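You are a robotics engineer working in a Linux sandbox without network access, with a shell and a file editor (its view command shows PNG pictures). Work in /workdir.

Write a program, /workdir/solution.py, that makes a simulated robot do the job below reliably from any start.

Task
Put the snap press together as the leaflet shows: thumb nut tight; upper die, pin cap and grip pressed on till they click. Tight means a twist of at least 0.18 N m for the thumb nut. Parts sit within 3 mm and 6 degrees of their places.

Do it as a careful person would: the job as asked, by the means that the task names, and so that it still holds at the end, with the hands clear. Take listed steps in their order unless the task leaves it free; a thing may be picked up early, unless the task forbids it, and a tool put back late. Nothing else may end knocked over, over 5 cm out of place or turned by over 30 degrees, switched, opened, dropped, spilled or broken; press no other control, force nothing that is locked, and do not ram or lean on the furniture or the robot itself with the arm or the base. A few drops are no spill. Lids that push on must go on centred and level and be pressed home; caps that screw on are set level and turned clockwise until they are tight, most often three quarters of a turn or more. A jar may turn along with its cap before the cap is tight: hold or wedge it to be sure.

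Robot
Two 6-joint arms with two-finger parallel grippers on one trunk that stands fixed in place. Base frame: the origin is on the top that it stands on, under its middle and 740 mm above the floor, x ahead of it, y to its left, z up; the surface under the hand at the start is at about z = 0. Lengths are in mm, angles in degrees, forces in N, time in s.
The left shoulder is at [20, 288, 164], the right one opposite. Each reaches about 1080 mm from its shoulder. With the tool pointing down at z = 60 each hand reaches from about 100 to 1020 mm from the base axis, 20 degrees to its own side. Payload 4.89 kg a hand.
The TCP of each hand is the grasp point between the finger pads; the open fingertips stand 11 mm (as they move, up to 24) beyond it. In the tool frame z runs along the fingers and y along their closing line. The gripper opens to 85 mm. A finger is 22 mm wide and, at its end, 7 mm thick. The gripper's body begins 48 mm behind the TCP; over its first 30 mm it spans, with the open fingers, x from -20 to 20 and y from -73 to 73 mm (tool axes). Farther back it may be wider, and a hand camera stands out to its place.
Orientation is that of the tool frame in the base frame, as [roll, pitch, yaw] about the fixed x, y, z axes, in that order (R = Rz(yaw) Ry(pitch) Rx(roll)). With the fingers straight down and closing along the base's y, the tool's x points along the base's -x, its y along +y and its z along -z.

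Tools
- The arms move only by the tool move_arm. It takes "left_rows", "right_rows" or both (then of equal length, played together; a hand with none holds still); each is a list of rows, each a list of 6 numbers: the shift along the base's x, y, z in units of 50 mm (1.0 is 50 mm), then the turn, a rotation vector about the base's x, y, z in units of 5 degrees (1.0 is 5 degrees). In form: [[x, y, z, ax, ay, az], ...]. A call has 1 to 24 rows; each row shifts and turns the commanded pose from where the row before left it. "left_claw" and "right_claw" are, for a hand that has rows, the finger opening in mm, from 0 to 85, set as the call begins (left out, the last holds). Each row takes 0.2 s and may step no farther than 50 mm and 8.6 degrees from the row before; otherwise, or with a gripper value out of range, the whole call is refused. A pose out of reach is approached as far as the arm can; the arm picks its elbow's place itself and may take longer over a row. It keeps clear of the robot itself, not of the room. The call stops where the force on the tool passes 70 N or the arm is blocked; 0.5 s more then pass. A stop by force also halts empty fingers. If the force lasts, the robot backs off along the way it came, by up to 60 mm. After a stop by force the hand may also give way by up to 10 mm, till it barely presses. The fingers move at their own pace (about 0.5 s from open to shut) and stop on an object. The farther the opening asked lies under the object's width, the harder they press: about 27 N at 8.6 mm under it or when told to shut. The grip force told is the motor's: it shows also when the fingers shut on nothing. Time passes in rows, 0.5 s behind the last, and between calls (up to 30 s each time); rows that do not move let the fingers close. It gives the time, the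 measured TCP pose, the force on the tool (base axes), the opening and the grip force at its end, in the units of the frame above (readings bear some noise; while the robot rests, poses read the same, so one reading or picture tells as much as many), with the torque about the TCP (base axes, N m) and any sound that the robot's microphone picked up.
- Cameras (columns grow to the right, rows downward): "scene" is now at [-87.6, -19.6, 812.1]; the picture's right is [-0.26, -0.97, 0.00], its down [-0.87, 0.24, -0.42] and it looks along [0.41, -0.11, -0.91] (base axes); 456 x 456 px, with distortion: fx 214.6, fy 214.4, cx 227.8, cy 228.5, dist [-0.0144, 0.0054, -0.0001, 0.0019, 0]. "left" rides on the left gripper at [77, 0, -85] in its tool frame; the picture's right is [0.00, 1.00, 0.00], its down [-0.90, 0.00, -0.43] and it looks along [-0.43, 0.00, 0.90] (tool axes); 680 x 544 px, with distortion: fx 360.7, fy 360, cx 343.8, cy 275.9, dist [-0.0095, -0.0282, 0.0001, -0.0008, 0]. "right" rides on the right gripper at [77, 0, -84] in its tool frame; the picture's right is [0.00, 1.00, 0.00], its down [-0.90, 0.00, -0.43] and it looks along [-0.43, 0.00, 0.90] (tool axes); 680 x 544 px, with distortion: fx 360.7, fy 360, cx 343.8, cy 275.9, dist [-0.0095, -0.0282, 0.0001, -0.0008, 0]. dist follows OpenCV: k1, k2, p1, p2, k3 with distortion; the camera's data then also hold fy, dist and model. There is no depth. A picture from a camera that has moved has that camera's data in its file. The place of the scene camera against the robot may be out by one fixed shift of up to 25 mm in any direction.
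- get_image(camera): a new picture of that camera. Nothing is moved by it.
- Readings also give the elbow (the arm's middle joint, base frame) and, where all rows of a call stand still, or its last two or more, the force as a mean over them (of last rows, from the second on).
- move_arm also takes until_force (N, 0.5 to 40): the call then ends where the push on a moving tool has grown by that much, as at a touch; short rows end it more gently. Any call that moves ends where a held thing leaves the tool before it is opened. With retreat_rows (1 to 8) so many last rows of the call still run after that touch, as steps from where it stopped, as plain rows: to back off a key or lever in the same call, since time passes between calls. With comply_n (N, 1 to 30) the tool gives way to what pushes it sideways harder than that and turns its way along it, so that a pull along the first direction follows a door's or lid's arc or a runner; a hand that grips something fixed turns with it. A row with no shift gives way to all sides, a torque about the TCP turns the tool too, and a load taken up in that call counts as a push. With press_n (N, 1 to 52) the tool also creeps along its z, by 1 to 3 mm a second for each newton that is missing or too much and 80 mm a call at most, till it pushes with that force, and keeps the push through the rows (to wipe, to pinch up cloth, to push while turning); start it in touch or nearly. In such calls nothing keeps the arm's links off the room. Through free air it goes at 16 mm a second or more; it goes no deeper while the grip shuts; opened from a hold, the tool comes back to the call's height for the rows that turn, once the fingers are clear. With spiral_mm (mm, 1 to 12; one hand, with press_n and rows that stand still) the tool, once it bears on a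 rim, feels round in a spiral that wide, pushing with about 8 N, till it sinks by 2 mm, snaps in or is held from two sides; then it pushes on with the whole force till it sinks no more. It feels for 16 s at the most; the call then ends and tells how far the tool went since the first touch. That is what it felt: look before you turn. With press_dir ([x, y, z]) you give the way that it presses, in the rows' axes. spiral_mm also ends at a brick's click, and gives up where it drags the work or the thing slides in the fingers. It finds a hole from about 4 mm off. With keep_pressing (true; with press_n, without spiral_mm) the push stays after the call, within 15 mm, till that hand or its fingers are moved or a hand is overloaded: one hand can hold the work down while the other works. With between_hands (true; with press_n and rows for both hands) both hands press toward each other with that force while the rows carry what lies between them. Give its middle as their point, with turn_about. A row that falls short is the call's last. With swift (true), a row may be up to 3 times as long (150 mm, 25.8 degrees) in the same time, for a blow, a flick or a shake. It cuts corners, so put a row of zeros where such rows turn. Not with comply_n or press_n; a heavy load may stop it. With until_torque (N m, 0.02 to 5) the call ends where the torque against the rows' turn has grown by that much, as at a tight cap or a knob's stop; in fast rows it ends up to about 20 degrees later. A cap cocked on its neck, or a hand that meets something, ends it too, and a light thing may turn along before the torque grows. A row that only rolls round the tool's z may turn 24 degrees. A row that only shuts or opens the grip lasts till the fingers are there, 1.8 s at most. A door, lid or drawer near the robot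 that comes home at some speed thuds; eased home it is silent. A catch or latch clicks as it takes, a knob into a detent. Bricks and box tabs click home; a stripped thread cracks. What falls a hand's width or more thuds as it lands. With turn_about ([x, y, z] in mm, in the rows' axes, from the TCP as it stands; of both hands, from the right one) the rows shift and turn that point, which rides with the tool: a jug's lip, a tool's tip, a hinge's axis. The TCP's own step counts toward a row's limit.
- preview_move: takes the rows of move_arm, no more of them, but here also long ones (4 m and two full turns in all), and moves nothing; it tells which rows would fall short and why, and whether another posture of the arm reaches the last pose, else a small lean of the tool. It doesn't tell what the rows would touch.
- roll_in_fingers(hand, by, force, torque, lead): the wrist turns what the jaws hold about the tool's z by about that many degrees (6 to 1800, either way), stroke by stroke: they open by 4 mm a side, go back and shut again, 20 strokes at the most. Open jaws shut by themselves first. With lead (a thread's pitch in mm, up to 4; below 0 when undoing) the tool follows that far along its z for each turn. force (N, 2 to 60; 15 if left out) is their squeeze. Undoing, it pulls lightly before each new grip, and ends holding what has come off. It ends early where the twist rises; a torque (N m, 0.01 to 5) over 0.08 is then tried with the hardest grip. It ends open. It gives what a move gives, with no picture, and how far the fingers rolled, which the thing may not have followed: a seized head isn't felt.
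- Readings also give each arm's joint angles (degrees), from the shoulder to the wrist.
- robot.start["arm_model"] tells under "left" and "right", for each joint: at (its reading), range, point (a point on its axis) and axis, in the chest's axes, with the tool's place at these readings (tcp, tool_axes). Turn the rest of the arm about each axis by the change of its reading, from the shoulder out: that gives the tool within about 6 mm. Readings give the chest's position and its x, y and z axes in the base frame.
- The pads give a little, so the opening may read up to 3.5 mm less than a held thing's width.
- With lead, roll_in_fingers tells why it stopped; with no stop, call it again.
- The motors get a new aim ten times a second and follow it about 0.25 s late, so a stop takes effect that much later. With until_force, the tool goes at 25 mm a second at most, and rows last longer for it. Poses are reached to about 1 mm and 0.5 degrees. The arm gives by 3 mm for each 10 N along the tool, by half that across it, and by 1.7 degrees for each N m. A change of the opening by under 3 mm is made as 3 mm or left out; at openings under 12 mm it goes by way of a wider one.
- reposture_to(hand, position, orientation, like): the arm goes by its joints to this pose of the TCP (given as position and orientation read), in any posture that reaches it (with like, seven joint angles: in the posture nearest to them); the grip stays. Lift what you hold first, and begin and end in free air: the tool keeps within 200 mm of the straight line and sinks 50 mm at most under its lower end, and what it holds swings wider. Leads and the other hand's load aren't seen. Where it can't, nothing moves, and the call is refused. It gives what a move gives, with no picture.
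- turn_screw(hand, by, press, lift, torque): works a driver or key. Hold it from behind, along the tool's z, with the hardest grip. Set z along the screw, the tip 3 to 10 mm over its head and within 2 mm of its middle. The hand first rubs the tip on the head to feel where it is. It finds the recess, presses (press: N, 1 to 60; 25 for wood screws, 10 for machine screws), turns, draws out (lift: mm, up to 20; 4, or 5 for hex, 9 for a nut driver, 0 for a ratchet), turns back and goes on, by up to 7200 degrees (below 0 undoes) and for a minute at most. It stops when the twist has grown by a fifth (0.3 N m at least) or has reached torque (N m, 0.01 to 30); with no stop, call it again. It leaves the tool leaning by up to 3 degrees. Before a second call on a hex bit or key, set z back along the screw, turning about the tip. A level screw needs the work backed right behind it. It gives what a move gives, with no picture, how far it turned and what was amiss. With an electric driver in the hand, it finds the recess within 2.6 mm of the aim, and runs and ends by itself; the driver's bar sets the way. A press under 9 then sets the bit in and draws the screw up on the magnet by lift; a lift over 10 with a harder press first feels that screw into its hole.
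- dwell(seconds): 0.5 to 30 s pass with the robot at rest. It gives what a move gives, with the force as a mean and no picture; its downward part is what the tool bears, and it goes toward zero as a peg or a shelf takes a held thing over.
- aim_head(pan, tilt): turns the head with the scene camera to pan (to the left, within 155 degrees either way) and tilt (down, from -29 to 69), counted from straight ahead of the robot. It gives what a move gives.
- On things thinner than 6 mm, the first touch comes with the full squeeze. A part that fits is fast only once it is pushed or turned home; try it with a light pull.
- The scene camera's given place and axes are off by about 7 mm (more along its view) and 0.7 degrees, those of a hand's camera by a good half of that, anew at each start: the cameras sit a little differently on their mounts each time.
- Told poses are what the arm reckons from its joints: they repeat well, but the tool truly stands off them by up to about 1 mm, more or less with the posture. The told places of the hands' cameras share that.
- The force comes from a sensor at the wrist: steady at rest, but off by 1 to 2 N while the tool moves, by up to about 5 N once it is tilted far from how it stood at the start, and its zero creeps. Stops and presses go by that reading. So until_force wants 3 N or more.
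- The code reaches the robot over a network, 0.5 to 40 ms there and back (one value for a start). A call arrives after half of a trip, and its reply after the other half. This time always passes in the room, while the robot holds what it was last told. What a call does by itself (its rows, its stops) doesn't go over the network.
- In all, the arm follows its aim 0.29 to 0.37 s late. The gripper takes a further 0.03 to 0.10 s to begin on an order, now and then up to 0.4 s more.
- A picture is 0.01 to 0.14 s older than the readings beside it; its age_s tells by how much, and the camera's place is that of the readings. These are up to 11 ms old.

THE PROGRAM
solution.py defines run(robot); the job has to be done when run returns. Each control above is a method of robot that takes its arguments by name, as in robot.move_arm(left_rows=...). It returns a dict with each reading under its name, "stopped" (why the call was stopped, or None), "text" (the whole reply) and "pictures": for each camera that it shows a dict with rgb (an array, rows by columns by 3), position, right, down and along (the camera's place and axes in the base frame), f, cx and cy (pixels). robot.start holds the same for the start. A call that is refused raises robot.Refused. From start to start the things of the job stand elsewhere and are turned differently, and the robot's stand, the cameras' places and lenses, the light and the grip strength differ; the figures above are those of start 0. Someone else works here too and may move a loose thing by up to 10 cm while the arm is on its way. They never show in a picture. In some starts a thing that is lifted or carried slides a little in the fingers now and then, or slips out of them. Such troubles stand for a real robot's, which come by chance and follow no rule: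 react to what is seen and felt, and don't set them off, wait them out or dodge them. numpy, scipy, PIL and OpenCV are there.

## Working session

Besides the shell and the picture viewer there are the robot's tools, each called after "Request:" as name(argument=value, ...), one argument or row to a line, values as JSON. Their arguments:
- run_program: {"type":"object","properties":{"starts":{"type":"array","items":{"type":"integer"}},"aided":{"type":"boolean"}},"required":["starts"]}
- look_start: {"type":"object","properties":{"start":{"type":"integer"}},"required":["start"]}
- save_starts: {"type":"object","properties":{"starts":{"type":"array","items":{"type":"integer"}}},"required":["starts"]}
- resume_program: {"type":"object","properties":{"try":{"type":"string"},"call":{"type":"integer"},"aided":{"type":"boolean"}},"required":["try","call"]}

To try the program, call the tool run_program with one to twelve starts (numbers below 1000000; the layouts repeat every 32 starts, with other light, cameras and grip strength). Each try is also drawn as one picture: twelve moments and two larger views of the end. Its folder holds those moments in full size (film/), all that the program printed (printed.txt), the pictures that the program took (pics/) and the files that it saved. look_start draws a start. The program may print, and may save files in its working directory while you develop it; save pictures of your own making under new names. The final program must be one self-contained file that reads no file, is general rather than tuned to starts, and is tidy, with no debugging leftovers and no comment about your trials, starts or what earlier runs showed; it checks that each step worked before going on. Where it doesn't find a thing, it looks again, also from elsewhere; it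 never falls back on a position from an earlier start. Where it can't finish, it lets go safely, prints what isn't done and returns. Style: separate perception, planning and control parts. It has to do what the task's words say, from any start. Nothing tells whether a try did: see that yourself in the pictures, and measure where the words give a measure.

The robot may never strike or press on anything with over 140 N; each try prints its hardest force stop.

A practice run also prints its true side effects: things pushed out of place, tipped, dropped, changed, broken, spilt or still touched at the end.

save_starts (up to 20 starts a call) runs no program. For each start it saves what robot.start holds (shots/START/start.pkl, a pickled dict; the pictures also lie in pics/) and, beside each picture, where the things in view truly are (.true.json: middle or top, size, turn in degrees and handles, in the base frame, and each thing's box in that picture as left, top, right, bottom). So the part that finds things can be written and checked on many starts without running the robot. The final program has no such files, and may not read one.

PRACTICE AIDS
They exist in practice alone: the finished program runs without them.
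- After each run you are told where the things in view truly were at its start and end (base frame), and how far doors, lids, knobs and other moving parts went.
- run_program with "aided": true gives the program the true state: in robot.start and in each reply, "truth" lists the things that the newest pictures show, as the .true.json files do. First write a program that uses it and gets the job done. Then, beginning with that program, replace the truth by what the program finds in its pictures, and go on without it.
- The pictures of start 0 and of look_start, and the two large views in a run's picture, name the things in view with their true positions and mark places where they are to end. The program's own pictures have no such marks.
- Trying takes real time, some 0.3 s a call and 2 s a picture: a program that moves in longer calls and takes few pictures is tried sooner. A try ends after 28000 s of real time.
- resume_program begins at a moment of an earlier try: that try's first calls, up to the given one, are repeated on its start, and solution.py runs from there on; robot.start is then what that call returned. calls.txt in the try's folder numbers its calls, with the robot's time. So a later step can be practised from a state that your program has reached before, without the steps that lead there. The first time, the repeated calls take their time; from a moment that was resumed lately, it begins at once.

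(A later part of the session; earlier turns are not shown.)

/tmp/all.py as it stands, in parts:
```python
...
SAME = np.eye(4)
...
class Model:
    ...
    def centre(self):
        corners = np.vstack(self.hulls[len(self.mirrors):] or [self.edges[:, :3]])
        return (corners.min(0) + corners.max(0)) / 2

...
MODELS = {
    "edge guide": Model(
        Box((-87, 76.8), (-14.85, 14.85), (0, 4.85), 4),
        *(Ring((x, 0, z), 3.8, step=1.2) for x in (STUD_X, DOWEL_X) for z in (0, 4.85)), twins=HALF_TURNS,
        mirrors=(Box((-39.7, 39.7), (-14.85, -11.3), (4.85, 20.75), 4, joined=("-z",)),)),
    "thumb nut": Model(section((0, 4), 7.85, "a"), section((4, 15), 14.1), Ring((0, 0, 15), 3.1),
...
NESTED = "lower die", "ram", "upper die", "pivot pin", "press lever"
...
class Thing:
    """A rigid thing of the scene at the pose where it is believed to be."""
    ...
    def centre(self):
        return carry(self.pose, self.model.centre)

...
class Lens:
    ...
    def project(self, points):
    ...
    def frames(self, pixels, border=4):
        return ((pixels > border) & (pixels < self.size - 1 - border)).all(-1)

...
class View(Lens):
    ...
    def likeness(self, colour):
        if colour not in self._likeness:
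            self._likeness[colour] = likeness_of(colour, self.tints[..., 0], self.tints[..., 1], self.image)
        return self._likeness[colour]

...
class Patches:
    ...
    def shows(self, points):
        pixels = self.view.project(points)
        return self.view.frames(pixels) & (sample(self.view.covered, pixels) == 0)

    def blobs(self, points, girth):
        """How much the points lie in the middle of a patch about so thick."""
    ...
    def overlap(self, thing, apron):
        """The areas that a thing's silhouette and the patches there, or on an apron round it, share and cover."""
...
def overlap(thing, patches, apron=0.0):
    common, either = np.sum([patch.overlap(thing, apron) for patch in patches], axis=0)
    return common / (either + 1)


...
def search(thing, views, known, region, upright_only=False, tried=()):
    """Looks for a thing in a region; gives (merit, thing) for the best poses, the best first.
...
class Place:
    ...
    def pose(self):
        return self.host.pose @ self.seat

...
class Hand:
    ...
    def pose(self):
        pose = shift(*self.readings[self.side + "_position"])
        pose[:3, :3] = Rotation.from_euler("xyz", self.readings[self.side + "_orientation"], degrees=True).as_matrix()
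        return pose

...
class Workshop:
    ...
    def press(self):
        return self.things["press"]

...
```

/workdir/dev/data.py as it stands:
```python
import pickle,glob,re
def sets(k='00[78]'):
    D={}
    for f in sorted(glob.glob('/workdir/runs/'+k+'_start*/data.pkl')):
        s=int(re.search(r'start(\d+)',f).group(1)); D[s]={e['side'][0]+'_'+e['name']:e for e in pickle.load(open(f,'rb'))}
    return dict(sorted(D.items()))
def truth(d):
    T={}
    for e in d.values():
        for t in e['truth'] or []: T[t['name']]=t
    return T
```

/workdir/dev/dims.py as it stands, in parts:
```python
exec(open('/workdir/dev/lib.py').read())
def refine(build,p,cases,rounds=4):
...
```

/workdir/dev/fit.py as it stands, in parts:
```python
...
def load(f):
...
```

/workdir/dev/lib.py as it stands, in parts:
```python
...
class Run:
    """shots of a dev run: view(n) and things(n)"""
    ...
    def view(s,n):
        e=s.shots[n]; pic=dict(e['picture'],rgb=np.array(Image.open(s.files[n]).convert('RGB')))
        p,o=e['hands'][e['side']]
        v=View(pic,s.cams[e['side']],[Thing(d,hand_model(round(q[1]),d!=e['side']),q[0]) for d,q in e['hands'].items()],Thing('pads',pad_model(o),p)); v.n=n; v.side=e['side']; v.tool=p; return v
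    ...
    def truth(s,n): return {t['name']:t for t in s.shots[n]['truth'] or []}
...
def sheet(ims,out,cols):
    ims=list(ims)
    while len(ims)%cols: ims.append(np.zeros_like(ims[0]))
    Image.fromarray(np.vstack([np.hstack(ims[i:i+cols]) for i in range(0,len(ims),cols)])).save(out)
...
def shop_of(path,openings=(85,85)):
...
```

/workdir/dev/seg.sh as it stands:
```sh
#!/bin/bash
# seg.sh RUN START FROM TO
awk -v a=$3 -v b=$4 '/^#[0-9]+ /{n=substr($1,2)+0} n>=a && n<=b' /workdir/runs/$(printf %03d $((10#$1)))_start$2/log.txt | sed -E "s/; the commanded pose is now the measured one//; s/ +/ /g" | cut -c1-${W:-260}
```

```bash
cd /workdir; cat dev/wrap.py; cat dev/s/full.py; W=200 dev/seg.sh 44 99 0 140 | head -120
```

```text
# ---------------------------------------------------------------- dev wrapper
import pickle, base64, zlib, time, traceback, re
from PIL import Image
np.set_printoptions(precision=2, suppress=True, linewidth=200)
def dsc(P): return f'h{math.degrees(math.atan2(P[1,2],P[0,2])):.0f} t{angle_between(P[:3,2],-UP):.0f} cam{"up" if P[2,0]>=0 else "dn"}'
def six(p): return np.r_[p[:3,3],rotation_vector(p)]
class Proxy:
    def __init__(s, robot, n=0):
        s._r=robot; s.n=n; s.start=robot.start; s.Refused=robot.Refused; s.verbose=False; s.truth={}; s.t=robot.start.get('t',0); s.shots=[]
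        s.truth.update({t['name']:t for t in robot.start.get('truth') or []})
    def __getattr__(s, k):
        f=getattr(s._r,k)
        def call(**a):
            r=f(**a); s.n+=1; s.t=r.get('t',s.t); s.last=r
            s.truth.update({t['name']:t for t in r.get('truth') or []})
            known={'t','text','stopped','pictures','truth','chest position','chest axes','head pan, tilt'}
            extra={q:v for q,v in r.items() if q not in known and (not q.startswith(('left','right','stopped in')) or 'reach' in q)}
            if k=='preview_move':
                if 'short' in r['text']: log('   PREVIEW',r['text'][:200])
                return r
            if k!='get_image' and (s.verbose or 'spiral_mm' in a or r['stopped'] or extra or 'click' in r['text'] or 'thud' in r['text']):
                o={q:v for q,v in a.items() if not q.endswith('rows')}
                msg=' '.join(f"{d[0]}:p{np.array(r[d+'_position'])} F{np.array(r[d+'_contact_force'])} T{np.array(r[d+'_wrist_torque'])} o{r[d+'_opening']} g{r[d+'_grip_force']}" for d in('left','right') if d+'_rows' in a or a.get('hand')==d)
                log(f'   [{k}] {o} {msg} stop={(r["stopped"] or '').replace('the force on the tool changed by as much as was asked; the commanded pose now lies on the row','ASKED').replace("'s line, as far along as the tool got",'')} {extra or ""}')
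                if s.verbose==2: log(r['text'])
                elif 'spiral_mm' in a: log('   ',[l for l in r['text'].splitlines() if ':' not in l[:22] or 'spiral' in l or 'felt' in l])
            return r
        return call
PX=None; TILES=[]; SHOTS=[]
LOG=[]
def log(*a): LOG.append(f'#{PX.n} t{PX.t:.0f} '+' '.join(map(str,a)))
def tile(v,things,others=None,size=300,pad=14,label='',focus=None):
    others=others or Solids(); P=[]
    for t in things: P.append(v.outline(t,Solids.union([others]+[o.solids for o in things if o is not t]))[1])
    uv=np.vstack(P); f=v.project(carry(focus.pose,np.vstack(focus.model.hulls))) if focus else uv
    if not len(f): return np.zeros((size,size,3),np.uint8)
    c=(f.min(0)+f.max(0))/2; S=size/((f.max(0)-f.min(0)).max()+2*pad)
    M=np.array([[S,0,size/2-S*c[0]],[0,S,size/2-S*c[1]]])
    im=cv2.warpAffine((255*np.clip(v.image,0,1)**.75).astype(np.uint8),M,(size,size),flags=cv2.INTER_CUBIC)
    for q in uv:
        x,y=np.round(M[:,:2]@q+M[:,2]).astype(int)
        if 0<x<size and 0<y<size: im[y-1:y+1,x-1:x+1]=(255,0,255)
    cv2.putText(im,label,(3,14),0,.45,(0,255,255)); return im
def flush_tiles():
    for k in range(0,len(TILES),24):
        ims=TILES[k:k+24]
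        while len(ims)%6: ims.append(np.zeros_like(ims[0]))
        Image.fromarray(np.vstack([np.hstack(ims[i:i+6]) for i in range(0,len(ims),6)])).save(f'tiles{k//24}.jpg',quality=88)
    pickle.dump(SHOTS,open('shots.pkl','wb'))
TN={'press':'press frame','small board':'small parts board','leaflet':'press leaflet'}
def against(t):
    q=PX.truth.get(TN.get(t.name,t.name))
    s=f'{t.name} c{t.centre} ax{t.pose[:3,2]}'
    return s+(f' err{t.centre-q["centre"]} tilt {q["tilt"]}' if q else '')
def state_of(job):
    s=job.shop
    return dict(things={n:t.pose for n,t in s.things.items()},clutter=s.clutter.rows.astype(np.float32),job={k:v for k,v in vars(job).items() if k not in('shop','shunned')},shunned=job.shunned.rows,
      shop={k:v for k,v in vars(s).items() if k not in('things','clutter','hands')},
      hands={d:dict(cam=h.camera.pose,cast=h.camera.cast,aim=h.aim,held=h.held,handle=h.load and PARTS[h.load.name].handles.index(h.handle),load=h.load and h.load.name) for d,h in s.hands.items()},n=PX.n)
ALL=lambda:{**MODELS,'press':PRESS,'press board':PRESS_BOARD,'small board':SMALL_BOARD,'lever board':LEVER_BOARD,'leaflet':LEAFLET}
def restore(job,st):
    s=job.shop; s.things={n:Thing(n,ALL()[n],p) for n,p in st['things'].items()}; s.clutter=Solids(st['clutter']); vars(job).update(st['job']); vars(s).update(st['shop'])
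    for d,h in s.hands.items():
        q=st['hands'][d]; h.camera.pose=q['cam']; h.camera.cast=q['cast']; h.aim=q['aim']; h.held=q['held']; h.load=s.things.get(q['load'])
        if h.load: h.handle=PARTS[h.load.name].handles[q.get('handle') or 0]
    s.mounted=[n for n in s.mounted if n in PARTS]; job.shunned=Solids(st.get('shunned',()))
    PX.n=CALL or st['n']
def mark(label=''):
    pickle.dump(state_of(JOB),open(f'state{PX.n}.pkl','wb')); log('== state',label)
def patch(cls,name,after=None,before=None):
    f=getattr(cls,name)
    def g(self,*a,**k):
        if before: before(self,*a,**k)
        t0=time.process_time(); r=f(self,*a,**k)
        if after: after(self,r,time.process_time()-t0,*a,**k)
        return r
    setattr(cls,name,g)
def _pic(h,r,dt): h._pic=r
patch(Hand,'picture',_pic)
def _look(s,v,dt,h):
    v.n=PX.n; v.side=h.side
    SHOTS.append(dict(n=PX.n,side=h.side,picture={k:x for k,x in h._pic.items() if k!='rgb'},hands={d:(q.pose,q.opening) for d,q in s.hands.items()},cam=h.camera.pose,cast=h.camera.cast,
        things={t.name:t.pose for t in s.known},truth=PX.last.get('truth'),load={d:q.load and q.load.name for d,q in s.hands.items()}))
patch(Workshop,'look',_look)
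def show(views,things,label,focus=None,pad=14):
    for v in views: TILES.append(tile(v,things,solids_of(t for t in JOB.shop.known if t not in things),label=f'{v.n}{v.side[0]} {label}',focus=focus or things[0],pad=pad))
_search=search
def search(thing,views,*a,**k):
    t0=time.process_time(); R=_search(thing,views,*a,**k)
    if R: log(f'  search {R[0][0]:.2f} {against(R[0][1])} {time.process_time()-t0:.0f}s')
    else: log('  search nothing',thing.name)
    return R
_plan=plan_move
def plan_move(thing,place,spots,ob):
    t0=time.process_time(); r=_plan(thing,place,spots,ob)
    if r is None: log(f'  plan none {time.process_time()-t0:.0f}s')
    else:
        side,h,g,goal=r; tip=carry(inverse(h.frame)@g,(0,0,24))
        log(f'  plan {side} w{h.width} to {"seat" if goal is place else goal.host.name+str(goal.pose[:3,3])} tip r{np.hypot(*tip[:2]):.1f} h{tip[2]:.1f} pick {dsc(thing.pose@g)} {time.process_time()-t0:.0f}s')
    return r
_cal=calibrate
def calibrate(press,views,known):
    m=_cal(press,views,known); log(f'  calib {m:.2f}',against(press),*[six(c.pose) for c in dict.fromkeys(v.camera for v in views)]); return m
_fu=follow_up
def follow_up(thing,views,known):
    c=thing.centre; r=_fu(thing,views,known); m=sharpness(sightings(thing,views[-1:],known)); log(f'  follow {m:.2f} d{thing.centre-c}',against(thing)); show(views[-1:],[thing],f'follow {m:.2f}'); return r
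def retry(f,*a):
    for k in range(3):
        try: return f(*a)
        except Trouble as e: log('TROUBLE',e)
    raise Trouble('gave up')
def _loc(s,views,dt,name): show(views,[s.things[name]],name)
patch(Workshop,'locate',_loc)
def _tp(s,r,dt,views,hand): log('  press',[round(float(sharpness(sightings(s.press,[v],s.known))),2) for v in views],six(s.press.pose),(PX.truth.get('press frame') or {}).get('centre'))
patch(Workshop,'track_press',_tp)
def _g0(s,h,pl,views): s._held=h.held
def _g(s,m,dt,h,pl,views):
    host=pl.host
    m=sharpness(sightings(h.load,views,s.shop.known))
    d=h.held@shift(*h.load.model.centre); e=s._held@shift(*h.load.model.centre); del s._held
    log(f'  gauge {m:.2f} {dsc(h.pose)} views {len(views)} d{d[:3,3]-e[:3,3]} r{rotation_vector(d@inverse(e))} slack',*[six(v.pose)[:3] for v in views],against(h.load),'| host',six(inverse(s.shop.press.pose)@host.pose)[:3])
    show(views,list(dict.fromkeys([h.load,host,s.shop.press])),f'{h.load.name} {m:.2f}',pad=40)
patch(Assembly,'gauge',_g,_g0)
patch(Assembly,'pick',lambda s,r,dt,h,t,*a:(log(f'  picked {t.name} opening {h.opening} cpu {dt:.0f}s'),mark('picked '+t.name)))
patch(Assembly,'slide',lambda s,r,dt,h,pl,*a,**k:log(f'  slide left {r:.2f} F{h.force} off',np.r_[(h.pose@h.held-pl.pose)[:3,3],rotation_vector(h.pose@h.held@inverse(pl.pose))]))
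_inspect=Assembly.inspect
def _in(s,name,pose):
    views=[]; old=Workshop.look
    def look(w,h): views.append(old(w,h)); return views[-1]
    Workshop.look=look
    try: _inspect(s,name,pose)
    finally:
        Workshop.look=old; t=s.shop.things[name]; m=[round(float(sharpness(sightings(t,[v],s.shop.known))),2) for v in views]
        log(f'  inspect {m} off {t.centre-t.at(pose).centre}',against(t)); show(views,[t],f'insp',pad=25)
Assembly.inspect=_in
def attempt(action,*a):
    try: action(*a)
    except Trouble as e:
        log('TROUBLE',*[x for x in a[:1] if isinstance(x,str)],':',e,'@',[x.name for x in traceback.extract_tb(e.__traceback__) if x.name not in('g','attempt')],*[f'{d[0]}:{h.pose[:3,3]} {dsc(h.pose)} o{h.opening} F{h.force}' for d,h in JOB.shop.hands.items()]); mark('trouble'); FAILS.append(e)
        if len(FAILS)>=MAXFAIL: raise
        return False
    except Exception as e: log('BUG',*a[:1],traceback.format_exc()[-900:]); mark('bug'); raise
    if action.__name__=='step':
        log('DONE',a[0]); mark(a[0]+' done')
        if a[0]==LAST: raise Trouble('enough')
    return True
FAILS=[]; MAXFAIL=8; LAST=None
def _st(s,r,dt,h,poses,tw):
    if r[0]<999 or tw>.3:
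        h.robot.get_image(camera=h.side); q=PX.truth.get('thumb nut') or {}; log(f'  stroke {tw} reached {r[0]} aside {r[1]} nut',q.get('yaw'),q.get('centre'))
patch(Assembly,'stroke',_st)
_slid=slid
def slid(thing,pinch,views,known):
    t0=time.process_time(); r=_slid(thing,pinch,views,known); dt=time.process_time()-t0
    if dt>1.5: log(f'  slid search {dt:.0f}s',six(inverse(pinch)@r@inverse(thing.pose)@pinch))
    return r
def verdict():
    P=PX.truth.get('press frame')
    if not P: return
    want={'edge guide':(-5,5,41),'thumb nut':(-70,5,42.3),'lower die':(0,-35,43.7),'guide bushing':(0,-35,120.6),'return spring':(0,-35,147),'ram':(0,-35,125),'upper die':(0,-35,78),'press lever':(0,-39.5,192),'pivot pin':(-2,30.5,180),'pin cap':(23,30.5,180),'lever grip':(0,-114,199)}
    F=shift(*P['centre'][:2],0)@turn(0,0,P['yaw']+90)
    log('VERDICT press',P['centre'],P['yaw'],{n[-5:]:round(float(np.linalg.norm(carry(F,w)-PX.truth[n]['centre'])),1) for n,w in want.items() if n in PX.truth})
def run(robot):
    global PX,JOB
    PX=Proxy(robot); JOB=Assembly(Workshop(PX))
    if STATE: restore(JOB,pickle.loads(zlib.decompress(base64.b64decode(STATE))))
    try: script(JOB,JOB.shop)
    except Exception as e: log(traceback.format_exc()[-900:]); print(repr(e))
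    finally: log('end'); flush_tiles(); open('log.txt','w').write('\n'.join(LOG)+'\n')
def script(job,shop):
    if 'press' not in shop.things: shop.survey(); mark('survey')
    else: job.recover()
    try: job.assemble(); job.stand_clear()
    finally: log('MOUNTED',len(shop.mounted)); job.shop.hands['left'].robot.get_image(camera='scene'); verdict()
#10 t8 search 0.56 press c[330.34 43.53 106.65] ax[-0. 0. 1.] err[ 0.34 13.53 8.65] tilt 0 2s
#54 t50 calib 0.58 press c[329.88 41.98 106.65] ax[-0. -0. 1.] err[-0.12 11.98 8.65] tilt 0 [ 0.24 -0.13 2.13 -0.41 -0.18 -0. ] [-0.64 -0.89 0.15 0.03 0.06 -0.48]
#54 t50 search 0.71 leaflet c[ 544.36 -215.23 131.41] ax[0. 0. 1.] err[-24.64 0.77 -1.59] tilt 0 3s
#54 t50 search 0.72 small board c[329.71 275.53 14.85] ax[-0. 0. 1.] err[-0.29 0.53 -0.15] tilt 0 6s
#54 t50 search 0.65 lever board c[ 331.76 -254.98 14.85] ax[ 0. -0. 1.] err[-0.24 1.02 -0.15] tilt 0 9s
#54 t50 search 0.45 edge guide c[481.42 350.05 3.62] ax[-0.13 0.01 0.99] err[112.42 597.05 -20.38] tilt 25 14s
#54 t50 search 0.64 lever grip c[ 373.02 -365.16 19.28] ax[-0.84 0.54 0.06] err[0.02 1.84 0.28] tilt 87 11s
#54 t50 search 0.67 guide bushing c[219.15 359.22 18.26] ax[-0. -0. 1.] err[ 0.15 0.22 -0.74] tilt 0 7s
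#54 t50 search 0.73 thumb nut c[332.7 262.4 16.47] ax[ 0. -0. 1.] err[-0.3 0.4 0.47] tilt 0 8s
#54 t50 search 0.66 pin cap c[ 270.49 -241.28 15.44] ax[-0. -0. 1.] err[0.49 1.72 0.44] tilt 0 11s
#54 t50 search 0.64 return spring c[344.67 197.33 21.77] ax[-0. -0. 1.] err[-0.33 0.33 0.77] tilt 0 7s
#54 t50 == state survey
#62 t88 search 0.42 edge guide c[481.36 348.81 0.5 ] ax[-0.12 -0. 0.99] err[112.36 595.81 -23.5 ] tilt 25 6s
#70 t100 search 0.42 edge guide c[481.39 348.96 -0.36] ax[-0.13 -0. 0.99] err[112.39 595.96 -24.36] tilt 25 7s
#70 t100 search 0.27 edge guide c[500. 349.97 2.99] ax[0.1 0.04 0.99] err[131. 596.97 -21.01] tilt 25 21s
#78 t137 search 0.29 edge guide c[498.63 350.56 1.47] ax[0.18 0.06 0.98] err[129.63 597.56 -22.53] tilt 25 6s
#100 t165 search 0.32 edge guide c[497.66 348.43 4.38] ax[-0.11 0. 0.99] err[128.66 595.43 -19.62] tilt 25 10s
#108 t183 search 0.39 edge guide c[481.17 351.15 0.01] ax[0.04 0. 1. ] err[112.17 598.15 -23.99] tilt 25 7s
#116 t196 search 0.43 edge guide c[479.36 351.88 6.14] ax[-0.16 -0.03 0.99] err[110.36 598.88 -17.86] tilt 25 6s
#124 t210 search 0.30 edge guide c[351.44 554.55 3.15] ax[0.16 0.01 0.99] err[-17.56 801.55 -20.85] tilt 25 6s
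#132 t222 search 0.25 edge guide c[344.19 558.85 54.46] ax[-0.07 -0.02 -1. ] err[-24.81 805.85 30.46] tilt 25 6s
```

```bash
cd /workdir; export OMP_NUM_THREADS=1; (timeout 550 python3 /tmp/t42.py - 044_start99 > /tmp/o99.txt 2>&1 &); timeout 550 python3 /tmp/t42.py - 044_start117; sleep 5; cat /tmp/o99.txt; ls runs/044_start99 runs/044_start117
```

```text
044_start117 edge guide 0.75 [np.float64(0.44), np.float64(0.31)] err [-1.44  0.79 -8.5 ] tilt 1/0 12s
044_start117 lever grip 0.67 [np.float64(0.28), np.float64(0.25)] err [-1.59  1.64  0.97] tilt 79/80 12s
044_start117 guide bushing 0.68 [] err [-1.03 -0.46 -0.39] tilt 0/0 6s
044_start117 return spring 0.59 [np.float64(0.55), np.float64(0.36)] err [-1.97 -0.23  0.88] tilt 91/90 5s
044_start117 thumb nut 0.31 [np.float64(0.28), np.float64(0.21)] err [ 50.03 118.46  -1.42] tilt 0/46 6s
044_start117 pin cap 0.64 [] err [-1.08  0.89  0.08] tilt 0/0 7s
044_start99 edge guide 0.46 [np.float64(0.43), np.float64(0.33)] err [112.41 597.01 -20.85] tilt 4/25 12s
044_start99 lever grip 0.64 [np.float64(0.21), np.float64(0.13)] err [-0.22  2.05  0.98] tilt 86/87 9s
044_start99 guide bushing 0.67 [np.float64(0.47)] err [ 0.15  0.08 -0.06] tilt 0/0 7s
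044_start99 return spring 0.62 [np.float64(0.45), np.float64(0.37)] err [-0.22  0.15  1.28] tilt 0/0 6s
044_start99 thumb nut 0.72 [np.float64(0.32), np.float64(0.31)] err [0.   0.32 0.08] tilt 0/0 6s
044_start99 pin cap 0.66 [np.float64(0.46)] err [0.48 1.7  1.12] tilt 0/0 9s
runs/044_start117:
calls.txt
film
film.png
log.txt
pics
printed.txt
shots.pkl
solution.py
state1028.pkl
state1159.pkl
state199.pkl
state309.pkl
state415.pkl
state50.pkl
state580.pkl
state724.pkl
state76.pkl
state839.pkl
state99.pkl
tiles0.jpg

runs/044_start99:
calls.txt
film
film.png
log.txt
pics
printed.txt
shots.pkl
solution.py
state1117.pkl
state1249.pkl
state195.pkl
state329.pkl
state477.pkl
state54.pkl
state680.pkl
state797.pkl
state911.pkl
tiles0.jpg
```

```bash
cd /workdir; export OMP_NUM_THREADS=1; cat > /tmp/t80.py <<'E'
exec(open('/workdir/dev/lib.py').read())
run,name,out=sys.argv[1:4]; n1=int(sys.argv[4]) if len(sys.argv)>4 else 60
R=Run(run); V=[R.view(n) for n in sorted(R.shots) if n<=n1]; T={}
for n in sorted(R.shots):
    if n<=n1: T.update(R.truth(n))
c=np.array(T[name]['centre'],float); ims=[]; print(T[name])
for v in V:
    p=v.project(c)
    if not v.frames(p): continue
    d=np.linalg.norm(v.eye-c); half=(MODELS[name].radius+25)*v.focal[0]/d; S=150/half
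    M=np.array([[S,0,150-S*p[0]],[0,S,150-S*p[1]]])
    im=cv2.warpAffine((255*np.clip(v.image,0,1)**.75).astype(np.uint8),M,(300,300),flags=cv2.INTER_CUBIC); cv2.putText(im,f'{v.n}{v.side[0]} d{d:.0f}',(3,14),0,.45,(0,255,255)); ims.append(im)
    l=cv2.warpAffine((255*v.likeness(MODELS[name].colour)).astype(np.uint8),M,(300,300)); ims.append(np.dstack([l]*3))
sheet(ims,out,6)
E
python3 /tmp/t80.py 044_start99 "edge guide" /tmp/a.png 54; python3 /tmp/t80.py 044_start117 "thumb nut" /tmp/b.png 50
```

```text
{'name': 'edge guide', 'centre': [369.0, -247.0, 24.0], 'size': [30.0, 164.0, 21.0], 'yaw': 176.0, 'tilt': 25, 'foot_top_z': [8.0, 40.0]}
{'name': 'thumb nut', 'centre': [301.0, 215.0, 12.0], 'size': [28.0, 27.0, 15.0], 'yaw': -180.0, 'tilt': 46, 'foot_top_z': [-3.0, 27.0]}
```

View /tmp/a.png

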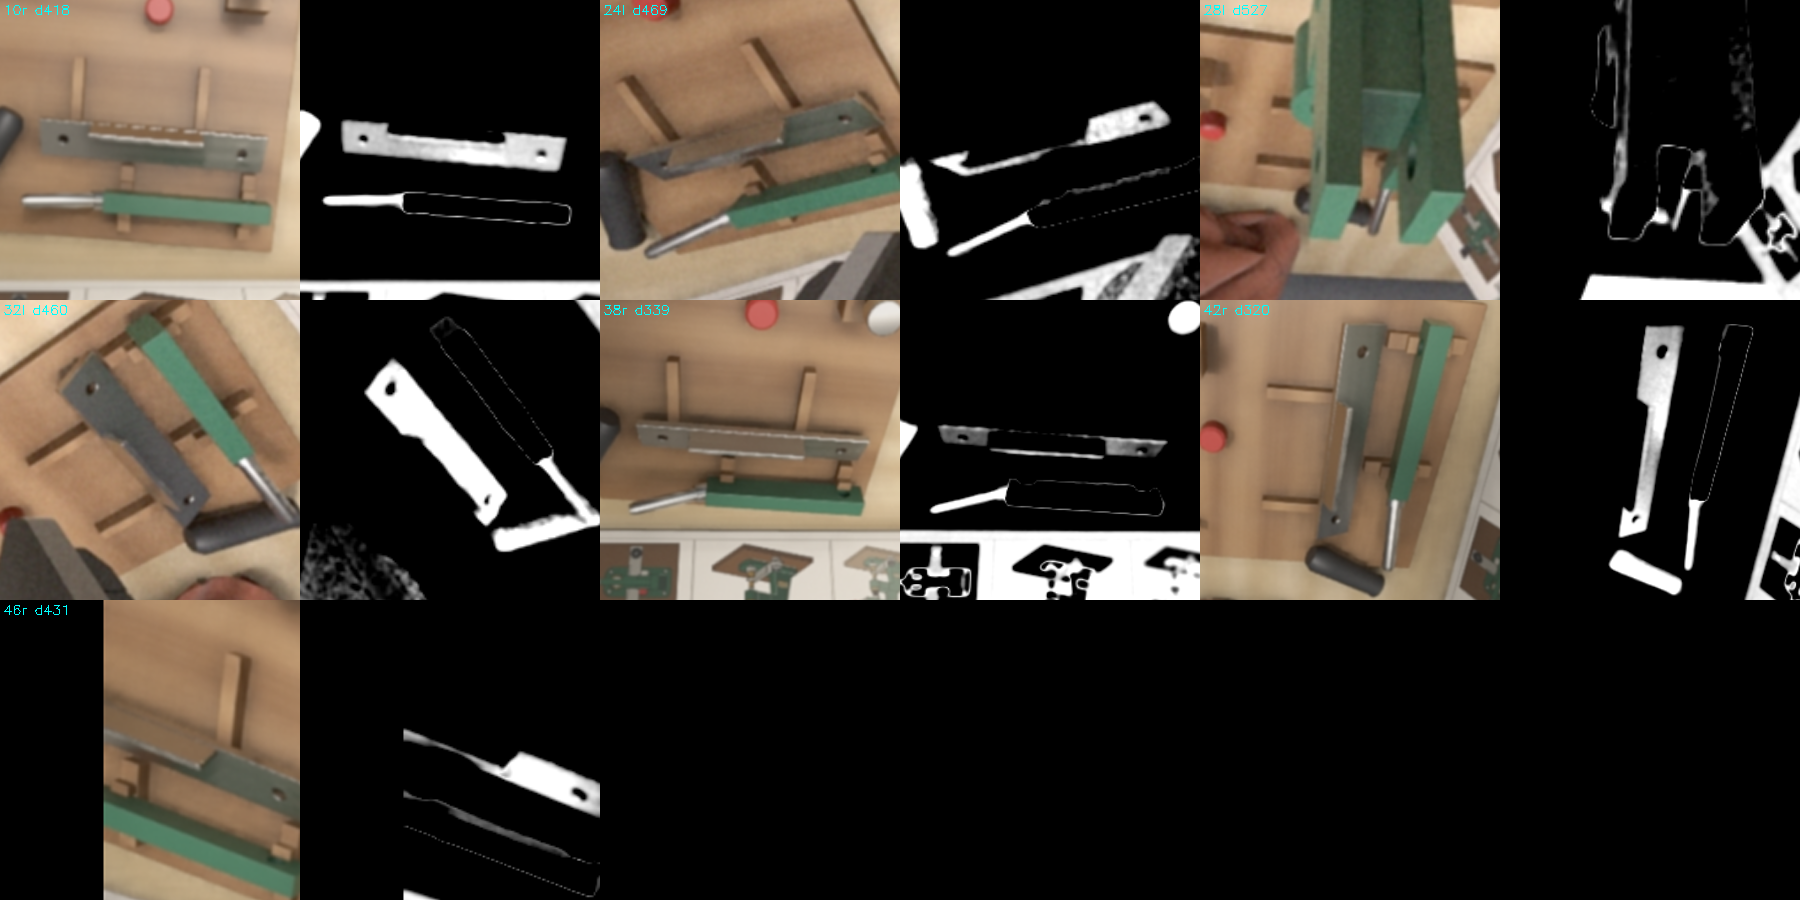

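View /tmp/b.png

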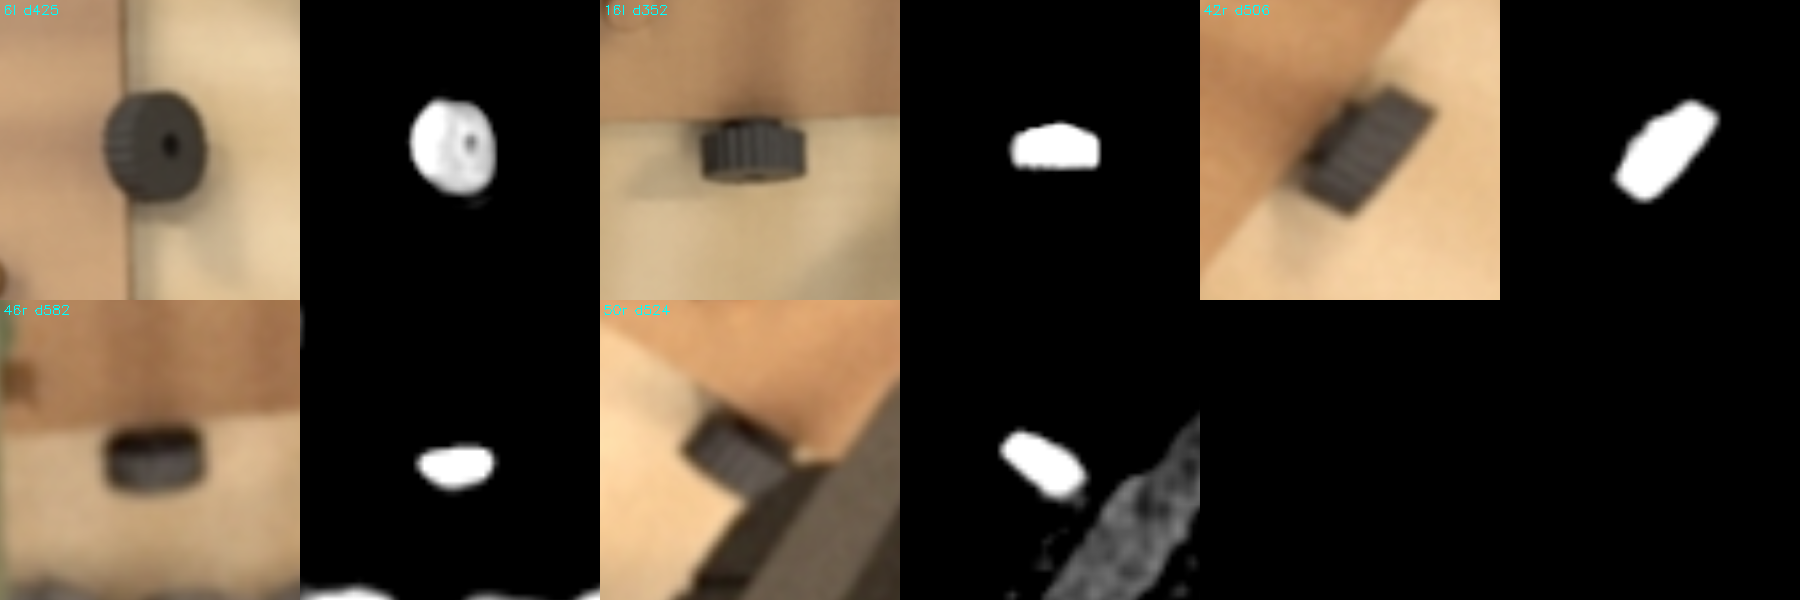

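```bash
cd /workdir; export OMP_NUM_THREADS=1; cat > /tmp/t81.py <<'E'
exec(open('/workdir/dev/lib.py').read())
run,name=sys.argv[1:3]
R=Run(run); st=min(glob.glob(R.dir+'/state*.pkl'),key=lambda f:int(re.findall(r'state(\d+)',f)[0])); n0=int(re.findall(r'state(\d+)',st)[0])
V=[R.view(n) for n in sorted(R.shots) if n<=n0]; T={}
for n in sorted(R.shots):
    if n<=n0: T.update(R.truth(n))
job,shop=shop_of(st); y0=shop.press.pose[1,3]
known=[t for t in shop.known if t.name in('press','press board','leaflet','small board','lever board') or t.name in NESTED]
if name!='edge guide': known=[t for t in shop.known if t.name!=name]
print([(t.name,t.centre.round()) for t in known])
c=np.array(T[name]['centre'],float); print('true',c)
_sp=spots
def spots(p,g,r,n):
    f=_sp(p,g,r,n); 
    for x in f: print('spot',x,round(np.linalg.norm(x-c)), round(float(sum(q.blobs(x[None,None],g) for q in p)[0,0]),2), sum(int(q.shows(x[None,None])[0,0]) for q in p))
    x=c; print('true',[round(float(q.blobs(x[None,None],g)[0,0]),2) for q in p if q.shows(x[None,None])[0,0]])
    return f
_cl=climb
def climb(t,p,s):
    r=_cl(t,p,s); print('climb',t.centre,round(overlap(t,p),2),'->',r[1].centre,round(r[0],2),[q.view.n for q in p]); return r
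res=search(Thing(name,MODELS[name],SAME),V,known,((150,490),(y0-500,y0+450),(8,44)))
for m,t in res[:25]: print(round(m,2),t.centre,t.pose[:3,2])
E
python3 /tmp/t81.py 044_start117 "thumb nut" | head -75
```

```text
[('press', array([ 329., -108.,  107.])), ('press board', array([ 329., -119.,    9.])), ('leaflet', array([ 574., -362.,  131.])), ('small board', array([334., 124.,  15.])), ('lever board', array([ 338., -384.,   15.])), ('lower die', array([395.,  79.,  30.])), ('ram', array([394., 169.,  53.])), ('upper die', array([275.,  78.,  16.])), ('pivot pin', array([ 250., -325.,   34.])), ('press lever', array([ 407., -335.,   28.])), ('edge guide', array([ 339., -389.,   21.])), ('lever grip', array([ 309., -509.,   18.])), ('guide bushing', array([227., 237.,  18.])), ('pin cap', array([ 299., -399.,   14.])), ('return spring', array([430., 230.,   9.]))]
true [301. 215.  12.]
spot [299.18 219.42  14.  ] 5 1.71 4
spot [472.65 125.46   8.  ] 194 2.38 6
spot [340.82 330.77  14.  ] 122 1.62 4
spot [476.12 250.74   8.  ] 179 1.93 5
spot [472.65 236.82  14.  ] 173 1.8 5
spot [476.12 264.65   8.  ] 182 1.49 4
spot [472.65 222.9   14.  ] 172 1.77 5
spot [469.18 208.98  20.  ] 168 1.73 5
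spot [299.18 205.5   20.  ] 13 1.35 4
spot [354.69 330.77   8.  ] 128 1.58 5
spot [472.65 139.38   8.  ] 188 1.85 6
spot [465.71 191.58  26.  ] 167 1.57 5
spot [337.35 316.85  26.  ] 109 1.21 4
spot [462.24 156.78  44.  ] 174 1.44 5
spot [469.18 177.66  26.  ] 173 1.19 4
spot [344.29 299.45  32.  ] 97 1.42 5
true [0.49, 0.39, 0.5, 0.21]
climb [472.65 125.46   8.  ] 0.55 -> [473.01 126.26  13.52] 0.59 [16, 50, 6, 20]
climb [472.65 125.46   8.  ] 0.55 -> [475.85 129.04   9.48] 0.6 [16, 50, 6, 20]
climb [472.65 125.46   8.  ] 0.54 -> [473.06 126.33  14.37] 0.59 [16, 50, 6, 20]
climb [476.12 250.74   8.  ] 0.54 -> [477.03 252.66  10.22] 0.55 [16, 6, 50, 42]
climb [476.12 250.74   8.  ] 0.53 -> [476.12 250.74   8.  ] 0.53 [16, 6, 50, 42]
climb [476.12 250.74   8.  ] 0.53 -> [477.53 253.9   10.  ] 0.55 [16, 6, 50, 42]
climb [472.65 139.38   8.  ] 0.53 -> [477.14 132.09   6.25] 0.6 [16, 6, 50, 20]
climb [472.65 139.38   8.  ] 0.53 -> [473.12 129.77   9.05] 0.59 [16, 6, 50, 20]
climb [472.65 139.38   8.  ] 0.53 -> [472.98 129.31  10.27] 0.59 [16, 6, 50, 20]
climb [472.65 222.9   14.  ] 0.53 -> [475.47 217.93  11.49] 0.54 [16, 6, 50, 42]
climb [472.65 222.9   14.  ] 0.53 -> [473.34 224.08  17.76] 0.54 [16, 6, 50, 42]
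climb [472.65 222.9   14.  ] 0.53 -> [474.95 220.94  14.45] 0.54 [16, 6, 50, 42]
climb [472.65 236.82  14.  ] 0.52 -> [476.5  230.15  10.41] 0.54 [16, 6, 50, 42]
climb [469.18 208.98  20.  ] 0.52 -> [472.53 211.44  19.18] 0.53 [16, 6, 50, 42]
climb [472.65 236.82  14.  ] 0.52 -> [471.88 242.03  17.69] 0.53 [16, 6, 50, 42]
climb [472.65 236.82  14.  ] 0.52 -> [477.37 249.69  10.48] 0.54 [16, 6, 50, 42]
climb [340.82 330.77  14.  ] 0.51 -> [341.21 332.39  16.13] 0.53 [16, 6, 50, 46]
climb [340.82 330.77  14.  ] 0.51 -> [337.49 333.05  16.73] 0.52 [16, 6, 50, 46]
climb [340.82 330.77  14.  ] 0.51 -> [346.38 327.74  17.96] 0.53 [16, 6, 50, 46]
climb [469.18 208.98  20.  ] 0.51 -> [470.2  212.44  23.26] 0.53 [16, 6, 50, 42]
climb [469.18 208.98  20.  ] 0.51 -> [470.62 212.21  24.55] 0.53 [16, 6, 50, 42]
climb [462.24 156.78  44.  ] 0.5 -> [468.89 142.09  50.98] 0.53 [16, 6, 50, 46]
climb [462.24 156.78  44.  ] 0.5 -> [469.06 145.94  56.83] 0.54 [16, 6, 50, 46]
climb [462.24 156.78  44.  ] 0.5 -> [469.75 144.42  50.9 ] 0.54 [16, 6, 50, 46]
climb [469.18 177.66  26.  ] 0.49 -> [472.07 186.06  30.07] 0.52 [16, 6, 50, 46]
climb [469.18 177.66  26.  ] 0.49 -> [471.55 179.22  32.33] 0.52 [16, 6, 50, 46]
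climb [476.12 264.65   8.  ] 0.49 -> [477.07 256.27   8.61] 0.52 [16, 6, 42, 46]
climb [354.69 330.77   8.  ] 0.49 -> [349.03 329.7   11.98] 0.57 [16, 6, 42, 50]
climb [469.18 177.66  26.  ] 0.49 -> [470.83 180.51  34.33] 0.52 [16, 6, 50, 46]
climb [465.71 191.58  26.  ] 0.49 -> [467.49 192.32  32.5 ] 0.51 [16, 6, 50, 42]
climb [349.25 333.71  12.54] 0.52 -> [349.25 333.71  10.85] 0.53 [16, 6, 50, 46]
climb [349.25 333.71  12.54] 0.53 -> [349.25 335.41  12.54] 0.53 [16, 6, 50, 46]
climb [349.25 333.71  12.54] 0.52 -> [349.25 330.88  12.6 ] 0.53 [16, 6, 50, 46]
climb [349.25 333.71  12.54] 0.53 -> [349.25 335.41  12.51] 0.54 [16, 6, 50, 46]
climb [349.25 333.71  12.54] 0.51 -> [344.29 331.48  17.66] 0.52 [16, 6, 50, 46]
climb [349.25 333.71  12.54] 0.51 -> [347.78 331.04  12.4 ] 0.52 [16, 6, 50, 46]
climb [478.8  256.66   4.82] 0.53 -> [479.93 263.46   1.99] 0.54 [16, 6, 50, 42]
climb [478.8  256.66   4.82] 0.51 -> [481.06 267.42   1.99] 0.55 [16, 6, 50, 42]
climb [478.8  256.66   4.82] 0.53 -> [478.8  259.49   4.76] 0.53 [16, 6, 50, 42]
climb [478.8  256.66   4.82] 0.51 -> [480.44 266.8    1.76] 0.55 [16, 6, 50, 42]
climb [478.8  256.66   4.82] 0.51 -> [478.59 259.29   6.81] 0.52 [16, 6, 50, 42]
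climb [478.8  256.66   4.82] 0.51 -> [476.54 258.94   5.61] 0.52 [16, 6, 50, 42]
climb [477.65 133.25   5.47] 0.57 -> [476.52 131.55   5.47] 0.58 [16, 50, 6, 20]
climb [477.65 133.25   5.47] 0.57 -> [476.52 130.42  11.14] 0.59 [16, 50, 6, 20]
climb [477.65 133.25   5.47] 0.57 -> [476.54 130.44   6.68] 0.59 [16, 50, 6, 20]
climb [477.65 133.25   5.47] 0.58 -> [477.7  131.61   8.34] 0.58 [16, 50, 6, 20]
climb [477.65 133.25   5.47] 0.54 -> [475.83 129.71  10.33] 0.56 [16, 50, 6, 20]
climb [477.65 133.25   5.47] 0.52 -> [474.28 127.34   8.29] 0.56 [16, 50, 6, 20]
0.31 [351.03 333.46  10.58] [ 0. -0.  1.]
0.3 [350.56 333.02  14.47] [-0.  0. -1.]
0.3 [350.82 334.36  10.19] [ 0.03 -0.12  0.99]
0.28 [350.2  327.55  16.28] [0.15 0.98 0.12]
0.28 [476.28 130.17   6.78] [-0. -0.  1.]
0.26 [349.83 336.52   9.4 ] [ 0.01 -0.33 -0.94]
0.25 [348.55 331.34  17.02] [-0.27 -0.96  0.05]
0.25 [476.21 130.01  10.97] [ 0.  0. -1.]
```

```bash
cd /workdir; export OMP_NUM_THREADS=1; python3 /tmp/t81.py 044_start99 "edge guide" | cut -c1-200 | awk 'NR<50 || !/climb/'
```

```text
[('press', array([330.,  42., 107.])), ('press board', array([330.,  31.,   9.])), ('leaflet', array([ 544., -215.,  131.])), ('small board', array([330., 276.,  15.])), ('lever board', array([ 332., 
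true [ 369. -247.   24.]
spot [334.78 262.03  22.4 ] 510 4.01 7
spot [ 356.96 -357.69   22.4 ] 111 2.69 6
spot [ 386.52 -372.54   22.4 ] 127 2.52 6
spot [478.91 410.47   8.  ] 667 2.5 6
spot [ 368.04 -198.12   22.4 ] 49 2.85 7
spot [475.22 280.59   8.  ] 538 2.44 6
spot [ 371.74 -365.11   22.4 ] 118 2.38 6
spot [478.91 395.63   8.  ] 652 2.32 6
spot [342.17 480.98  15.2 ] 729 1.94 5
spot [ 371.74 -212.97    8.  ] 38 2.57 7
spot [ 368.04 -183.28   29.6 ] 64 2.55 7
spot [334.78 276.88   8.  ] 525 2.5 7
spot [ 353.26 -342.85   36.8 ] 98 2.15 6
spot [475.22 380.78   8.  ] 637 2.07 6
spot [471.52 365.94  15.2 ] 622 2.07 6
spot [331.09 247.19  44.  ] 496 2.28 7
true [0.34, 0.0, -0.0, 0.44, 0.04, 0.23, 0.0]
climb [471.52 365.94  15.2 ] 0.59 -> [478.83 345.69  10.98] 0.72 [20, 16, 6, 54]
climb [475.22 380.78   8.  ] 0.58 -> [483.1  350.4    4.98] 0.74 [20, 16, 6, 54]
climb [471.52 365.94  15.2 ] 0.58 -> [472.05 345.69  18.53] 0.65 [20, 16, 6, 54]
climb [478.91 395.63   8.  ] 0.57 -> [482.18 348.37   4.52] 0.74 [20, 16, 6, 54]
climb [478.91 395.63   8.  ] 0.56 -> [482.11 348.37   4.45] 0.74 [20, 16, 6, 54]
climb [471.52 365.94  15.2 ] 0.55 -> [479.96 349.06   6.76] 0.73 [20, 16, 6, 54]
climb [478.91 395.63   8.  ] 0.55 -> [482.14 348.37   4.49] 0.74 [20, 16, 6, 54]
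climb [475.22 380.78   8.  ] 0.55 -> [483.66 352.09  -0.44] 0.73 [20, 16, 6, 54]
climb [475.22 380.78   8.  ] 0.53 -> [483.81 351.02  -0.67] 0.73 [20, 16, 6, 54]
climb [478.91 410.47   8.  ] 0.53 -> [481.96 348.02   4.32] 0.73 [20, 16, 6, 54]
climb [478.91 410.47   8.  ] 0.52 -> [482.11 351.4    4.45] 0.74 [20, 16, 6, 54]
climb [478.91 410.47   8.  ] 0.52 -> [483.13 351.4    0.69] 0.73 [20, 16, 6, 54]
climb [475.22 280.59   8.  ] 0.48 -> [477.01 277.38  28.31] 0.56 [20, 16, 54, 6]
climb [475.22 280.59   8.  ] 0.47 -> [474.1  273.06  40.75] 0.57 [20, 16, 54, 6]
climb [475.22 280.59   8.  ] 0.47 -> [475.02 273.91  42.74] 0.57 [20, 16, 54, 6]
climb [342.17 480.98  15.2 ] 0.46 -> [349.48 553.56  10.98] 0.71 [16, 20, 6, 54]
climb [342.17 480.98  15.2 ] 0.45 -> [335.38 505.04  59.27] 0.64 [16, 20, 6, 54]
climb [342.17 480.98  15.2 ] 0.45 -> [347.71 558.02  13.12] 0.7 [16, 20, 6, 54]
climb [ 371.74 -212.97    8.  ] 0.39 -> [ 368.53 -247.5    12.03] 0.47 [42, 38, 46, 10]
climb [ 368.04 -198.12   22.4 ] 0.37 -> [ 368.03 -245.4    14.28] 0.47 [42, 38, 46, 10]
climb [ 371.74 -212.97    8.  ] 0.35 -> [ 367.46 -228.59   18.38] 0.49 [42, 38, 46, 10]
climb [ 368.04 -183.28   29.6 ] 0.34 -> [ 377.09 -201.89  -18.1 ] 0.42 [42, 38, 46, 32]
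climb [ 368.04 -183.28   29.6 ] 0.34 -> [ 371.02 -200.16   36.37] 0.4 [42, 38, 46, 32]
climb [ 356.96 -357.69   22.4 ] 0.34 -> [ 358.6  -361.17    1.19] 0.41 [38, 42, 10, 24]
climb [ 386.52 -372.54   22.4 ] 0.34 -> [ 416.68 -387.82   25.23] 0.46 [38, 42, 10, 32]
climb [ 368.04 -198.12   22.4 ] 0.33 -> [ 374.52 -198.24  -19.59] 0.4 [42, 38, 46, 10]
climb [ 356.96 -357.69   22.4 ] 0.33 -> [ 364.29 -364.11   -2.81] 0.41 [38, 42, 10, 24]
climb [ 368.04 -198.12   22.4 ] 0.33 -> [ 374.22 -197.76  -16.24] 0.4 [42, 38, 46, 10]
climb [ 368.04 -183.28   29.6 ] 0.33 -> [ 372.49 -206.93   -5.22] 0.4 [42, 38, 46, 32]
climb [ 356.96 -357.69   22.4 ] 0.33 -> [ 357.68 -360.21    0.9 ] 0.41 [38, 42, 10, 24]
0.46 [481.41 350.01   3.15] [-0.08  0.    1.  ]
0.46 [481.4  350.03   3.53] [-0.13  0.01  0.99]
0.45 [481.4  350.03   3.52] [-0.13  0.01  0.99]
0.44 [481.65 350.32   2.08] [-0.15  0.01  0.99]
0.44 [481.64 350.32   2.11] [-0.15  0.01  0.99]
0.44 [481.67 350.35   1.94] [-0.15  0.01  0.99]
0.44 [481.35 350.03   2.81] [-0.03  0.01  1.  ]
0.43 [ 367.31 -245.46   15.29] [ 0.4  -0.03  0.92]
0.36 [480.86 350.1    3.48] [-0.39 -0.    0.92]
0.36 [481.64 350.25   2.05] [-0.28  0.01  0.96]
0.35 [481.56 350.18   2.05] [-0.31 -0.    0.95]
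0.34 [ 366.68 -245.22   18.35] [-0.54  0.04 -0.84]
0.33 [ 363.67 -246.8    26.7 ] [ 1.    0.04 -0.02]
0.33 [480.18 349.74   6.7 ] [ 0.61 -0.   -0.79]
0.33 [349.57 556.22  15.92] [ 0.08 -0.11  0.99]
0.33 [480.11 349.75   6.77] [ 0.62 -0.   -0.78]
0.31 [ 361.86 -235.31   24.44] [0.99 0.01 0.11]
0.31 [480.07 349.73   6.79] [-0.63  0.    0.78]
0.3 [349.2  557.45  13.2 ] [ 0.05 -0.09  0.99]
0.29 [ 362.94 -230.33   21.88] [0.99 0.01 0.15]
0.29 [350.25 549.45  20.5 ] [ 0.29 -0.09  0.95]
0.29 [350.65 555.04  16.73] [ 0.26 -0.11  0.96]
0.29 [349.23 555.65  16.62] [-0.15  0.1  -0.98]
0.29 [349.69 556.53  14.02] [ 0.15 -0.08  0.99]
0.29 [349.25 555.99  14.82] [ 0.25 -0.09  0.96]
```

```bash
cd /workdir; export OMP_NUM_THREADS=1; ls -d runs/03[6-9]* runs/04* | tr '\n' ' '; python3 - <<'E'
import json,glob,numpy as np
from collections import defaultdict
P=defaultdict(list)
for k in range(32):
    T={}
    for f in glob.glob(f'/workdir/shots/{k}/pics/*.true.json'):
        d=json.load(open(f)); d=d if isinstance(d,list) else d.get('things',d)
        for t in d: T[t['name']]=t
    g=lambda t:np.array(t.get('centre') or t.get('middle') or t.get('top'))
    y0=g(T['press frame'])[1]
    for n,t in T.items(): P[n].append(g(t)-[0,y0,0])
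for n,p in P.items():
    p=np.array(p); print(n,len(p),p.min(0),p.max(0))
E
grep -n "girth" src/a_geometry.py
```

```text
runs/036_start5 runs/037_start5 runs/038_start0 runs/038_start1 runs/038_start3 runs/038_start4 runs/038_start6 runs/038_start7 runs/039_start64 runs/039_start71 runs/040_start64 runs/040_start67 runs/040_start68 runs/040_start70 runs/040_start75 runs/040_start76 runs/040_start82 runs/040_start85 runs/040_start87 runs/040_start92 runs/040_start94 runs/040_start95 runs/041_start64 runs/042_start64 runs/043_start95 runs/044_start102 runs/044_start103 runs/044_start107 runs/044_start108 runs/044_start109 runs/044_start114 runs/044_start117 runs/044_start119 runs/044_start124 runs/044_start127 runs/044_start99 lower die 32 [380. 185.  31.] [405. 211.  31.]
edge guide 32 [ 302. -405.   15.] [ 379. -220.   29.]
guide bushing 28 [200. 228.  13.] [357. 368.  27.]
return spring 32 [252. 126.  10.] [457. 350.  21.]
ram 32 [382. 275.  53.] [413. 300.  53.]
press lever 32 [ 407. -280.   40.] [ 431. -240.   40.]
pivot pin 30 [ 250. -215.   34.] [ 275. -202.   34.]
thumb nut 31 [216. 232.   8.] [373. 370.  16.]
press leaflet 32 [ 569. -279.  133.] [ 617. -156.  133.]
small neck band 32 [500. 317.   2.] [500. 318.   2.]
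small parts board 25 [321. 235.  15.] [345. 250.  15.]
lever board 28 [ 332. -287.   15.] [ 357. -265.   15.]
press frame 32 [330.   0.  98.] [330.   0.  98.]
upper die 25 [260. 188.  16.] [285. 208.  16.]
pin cap 28 [ 251. -408.    7.] [ 390. -228.   15.]
lever grip 29 [ 251. -454.   12.] [ 373. -248.   44.]
stand foot 2 [460. -50. 781.] [460. -50. 781.]
carton leaflet 2 [649. 930. 373.] [649. 930. 373.]
grey cardigan 13 [295. 529.  28.] [295. 529.  28.]
folded shorts 2 [432. 873. 247.] [435. 876. 263.]
346:    def girth(self):
```

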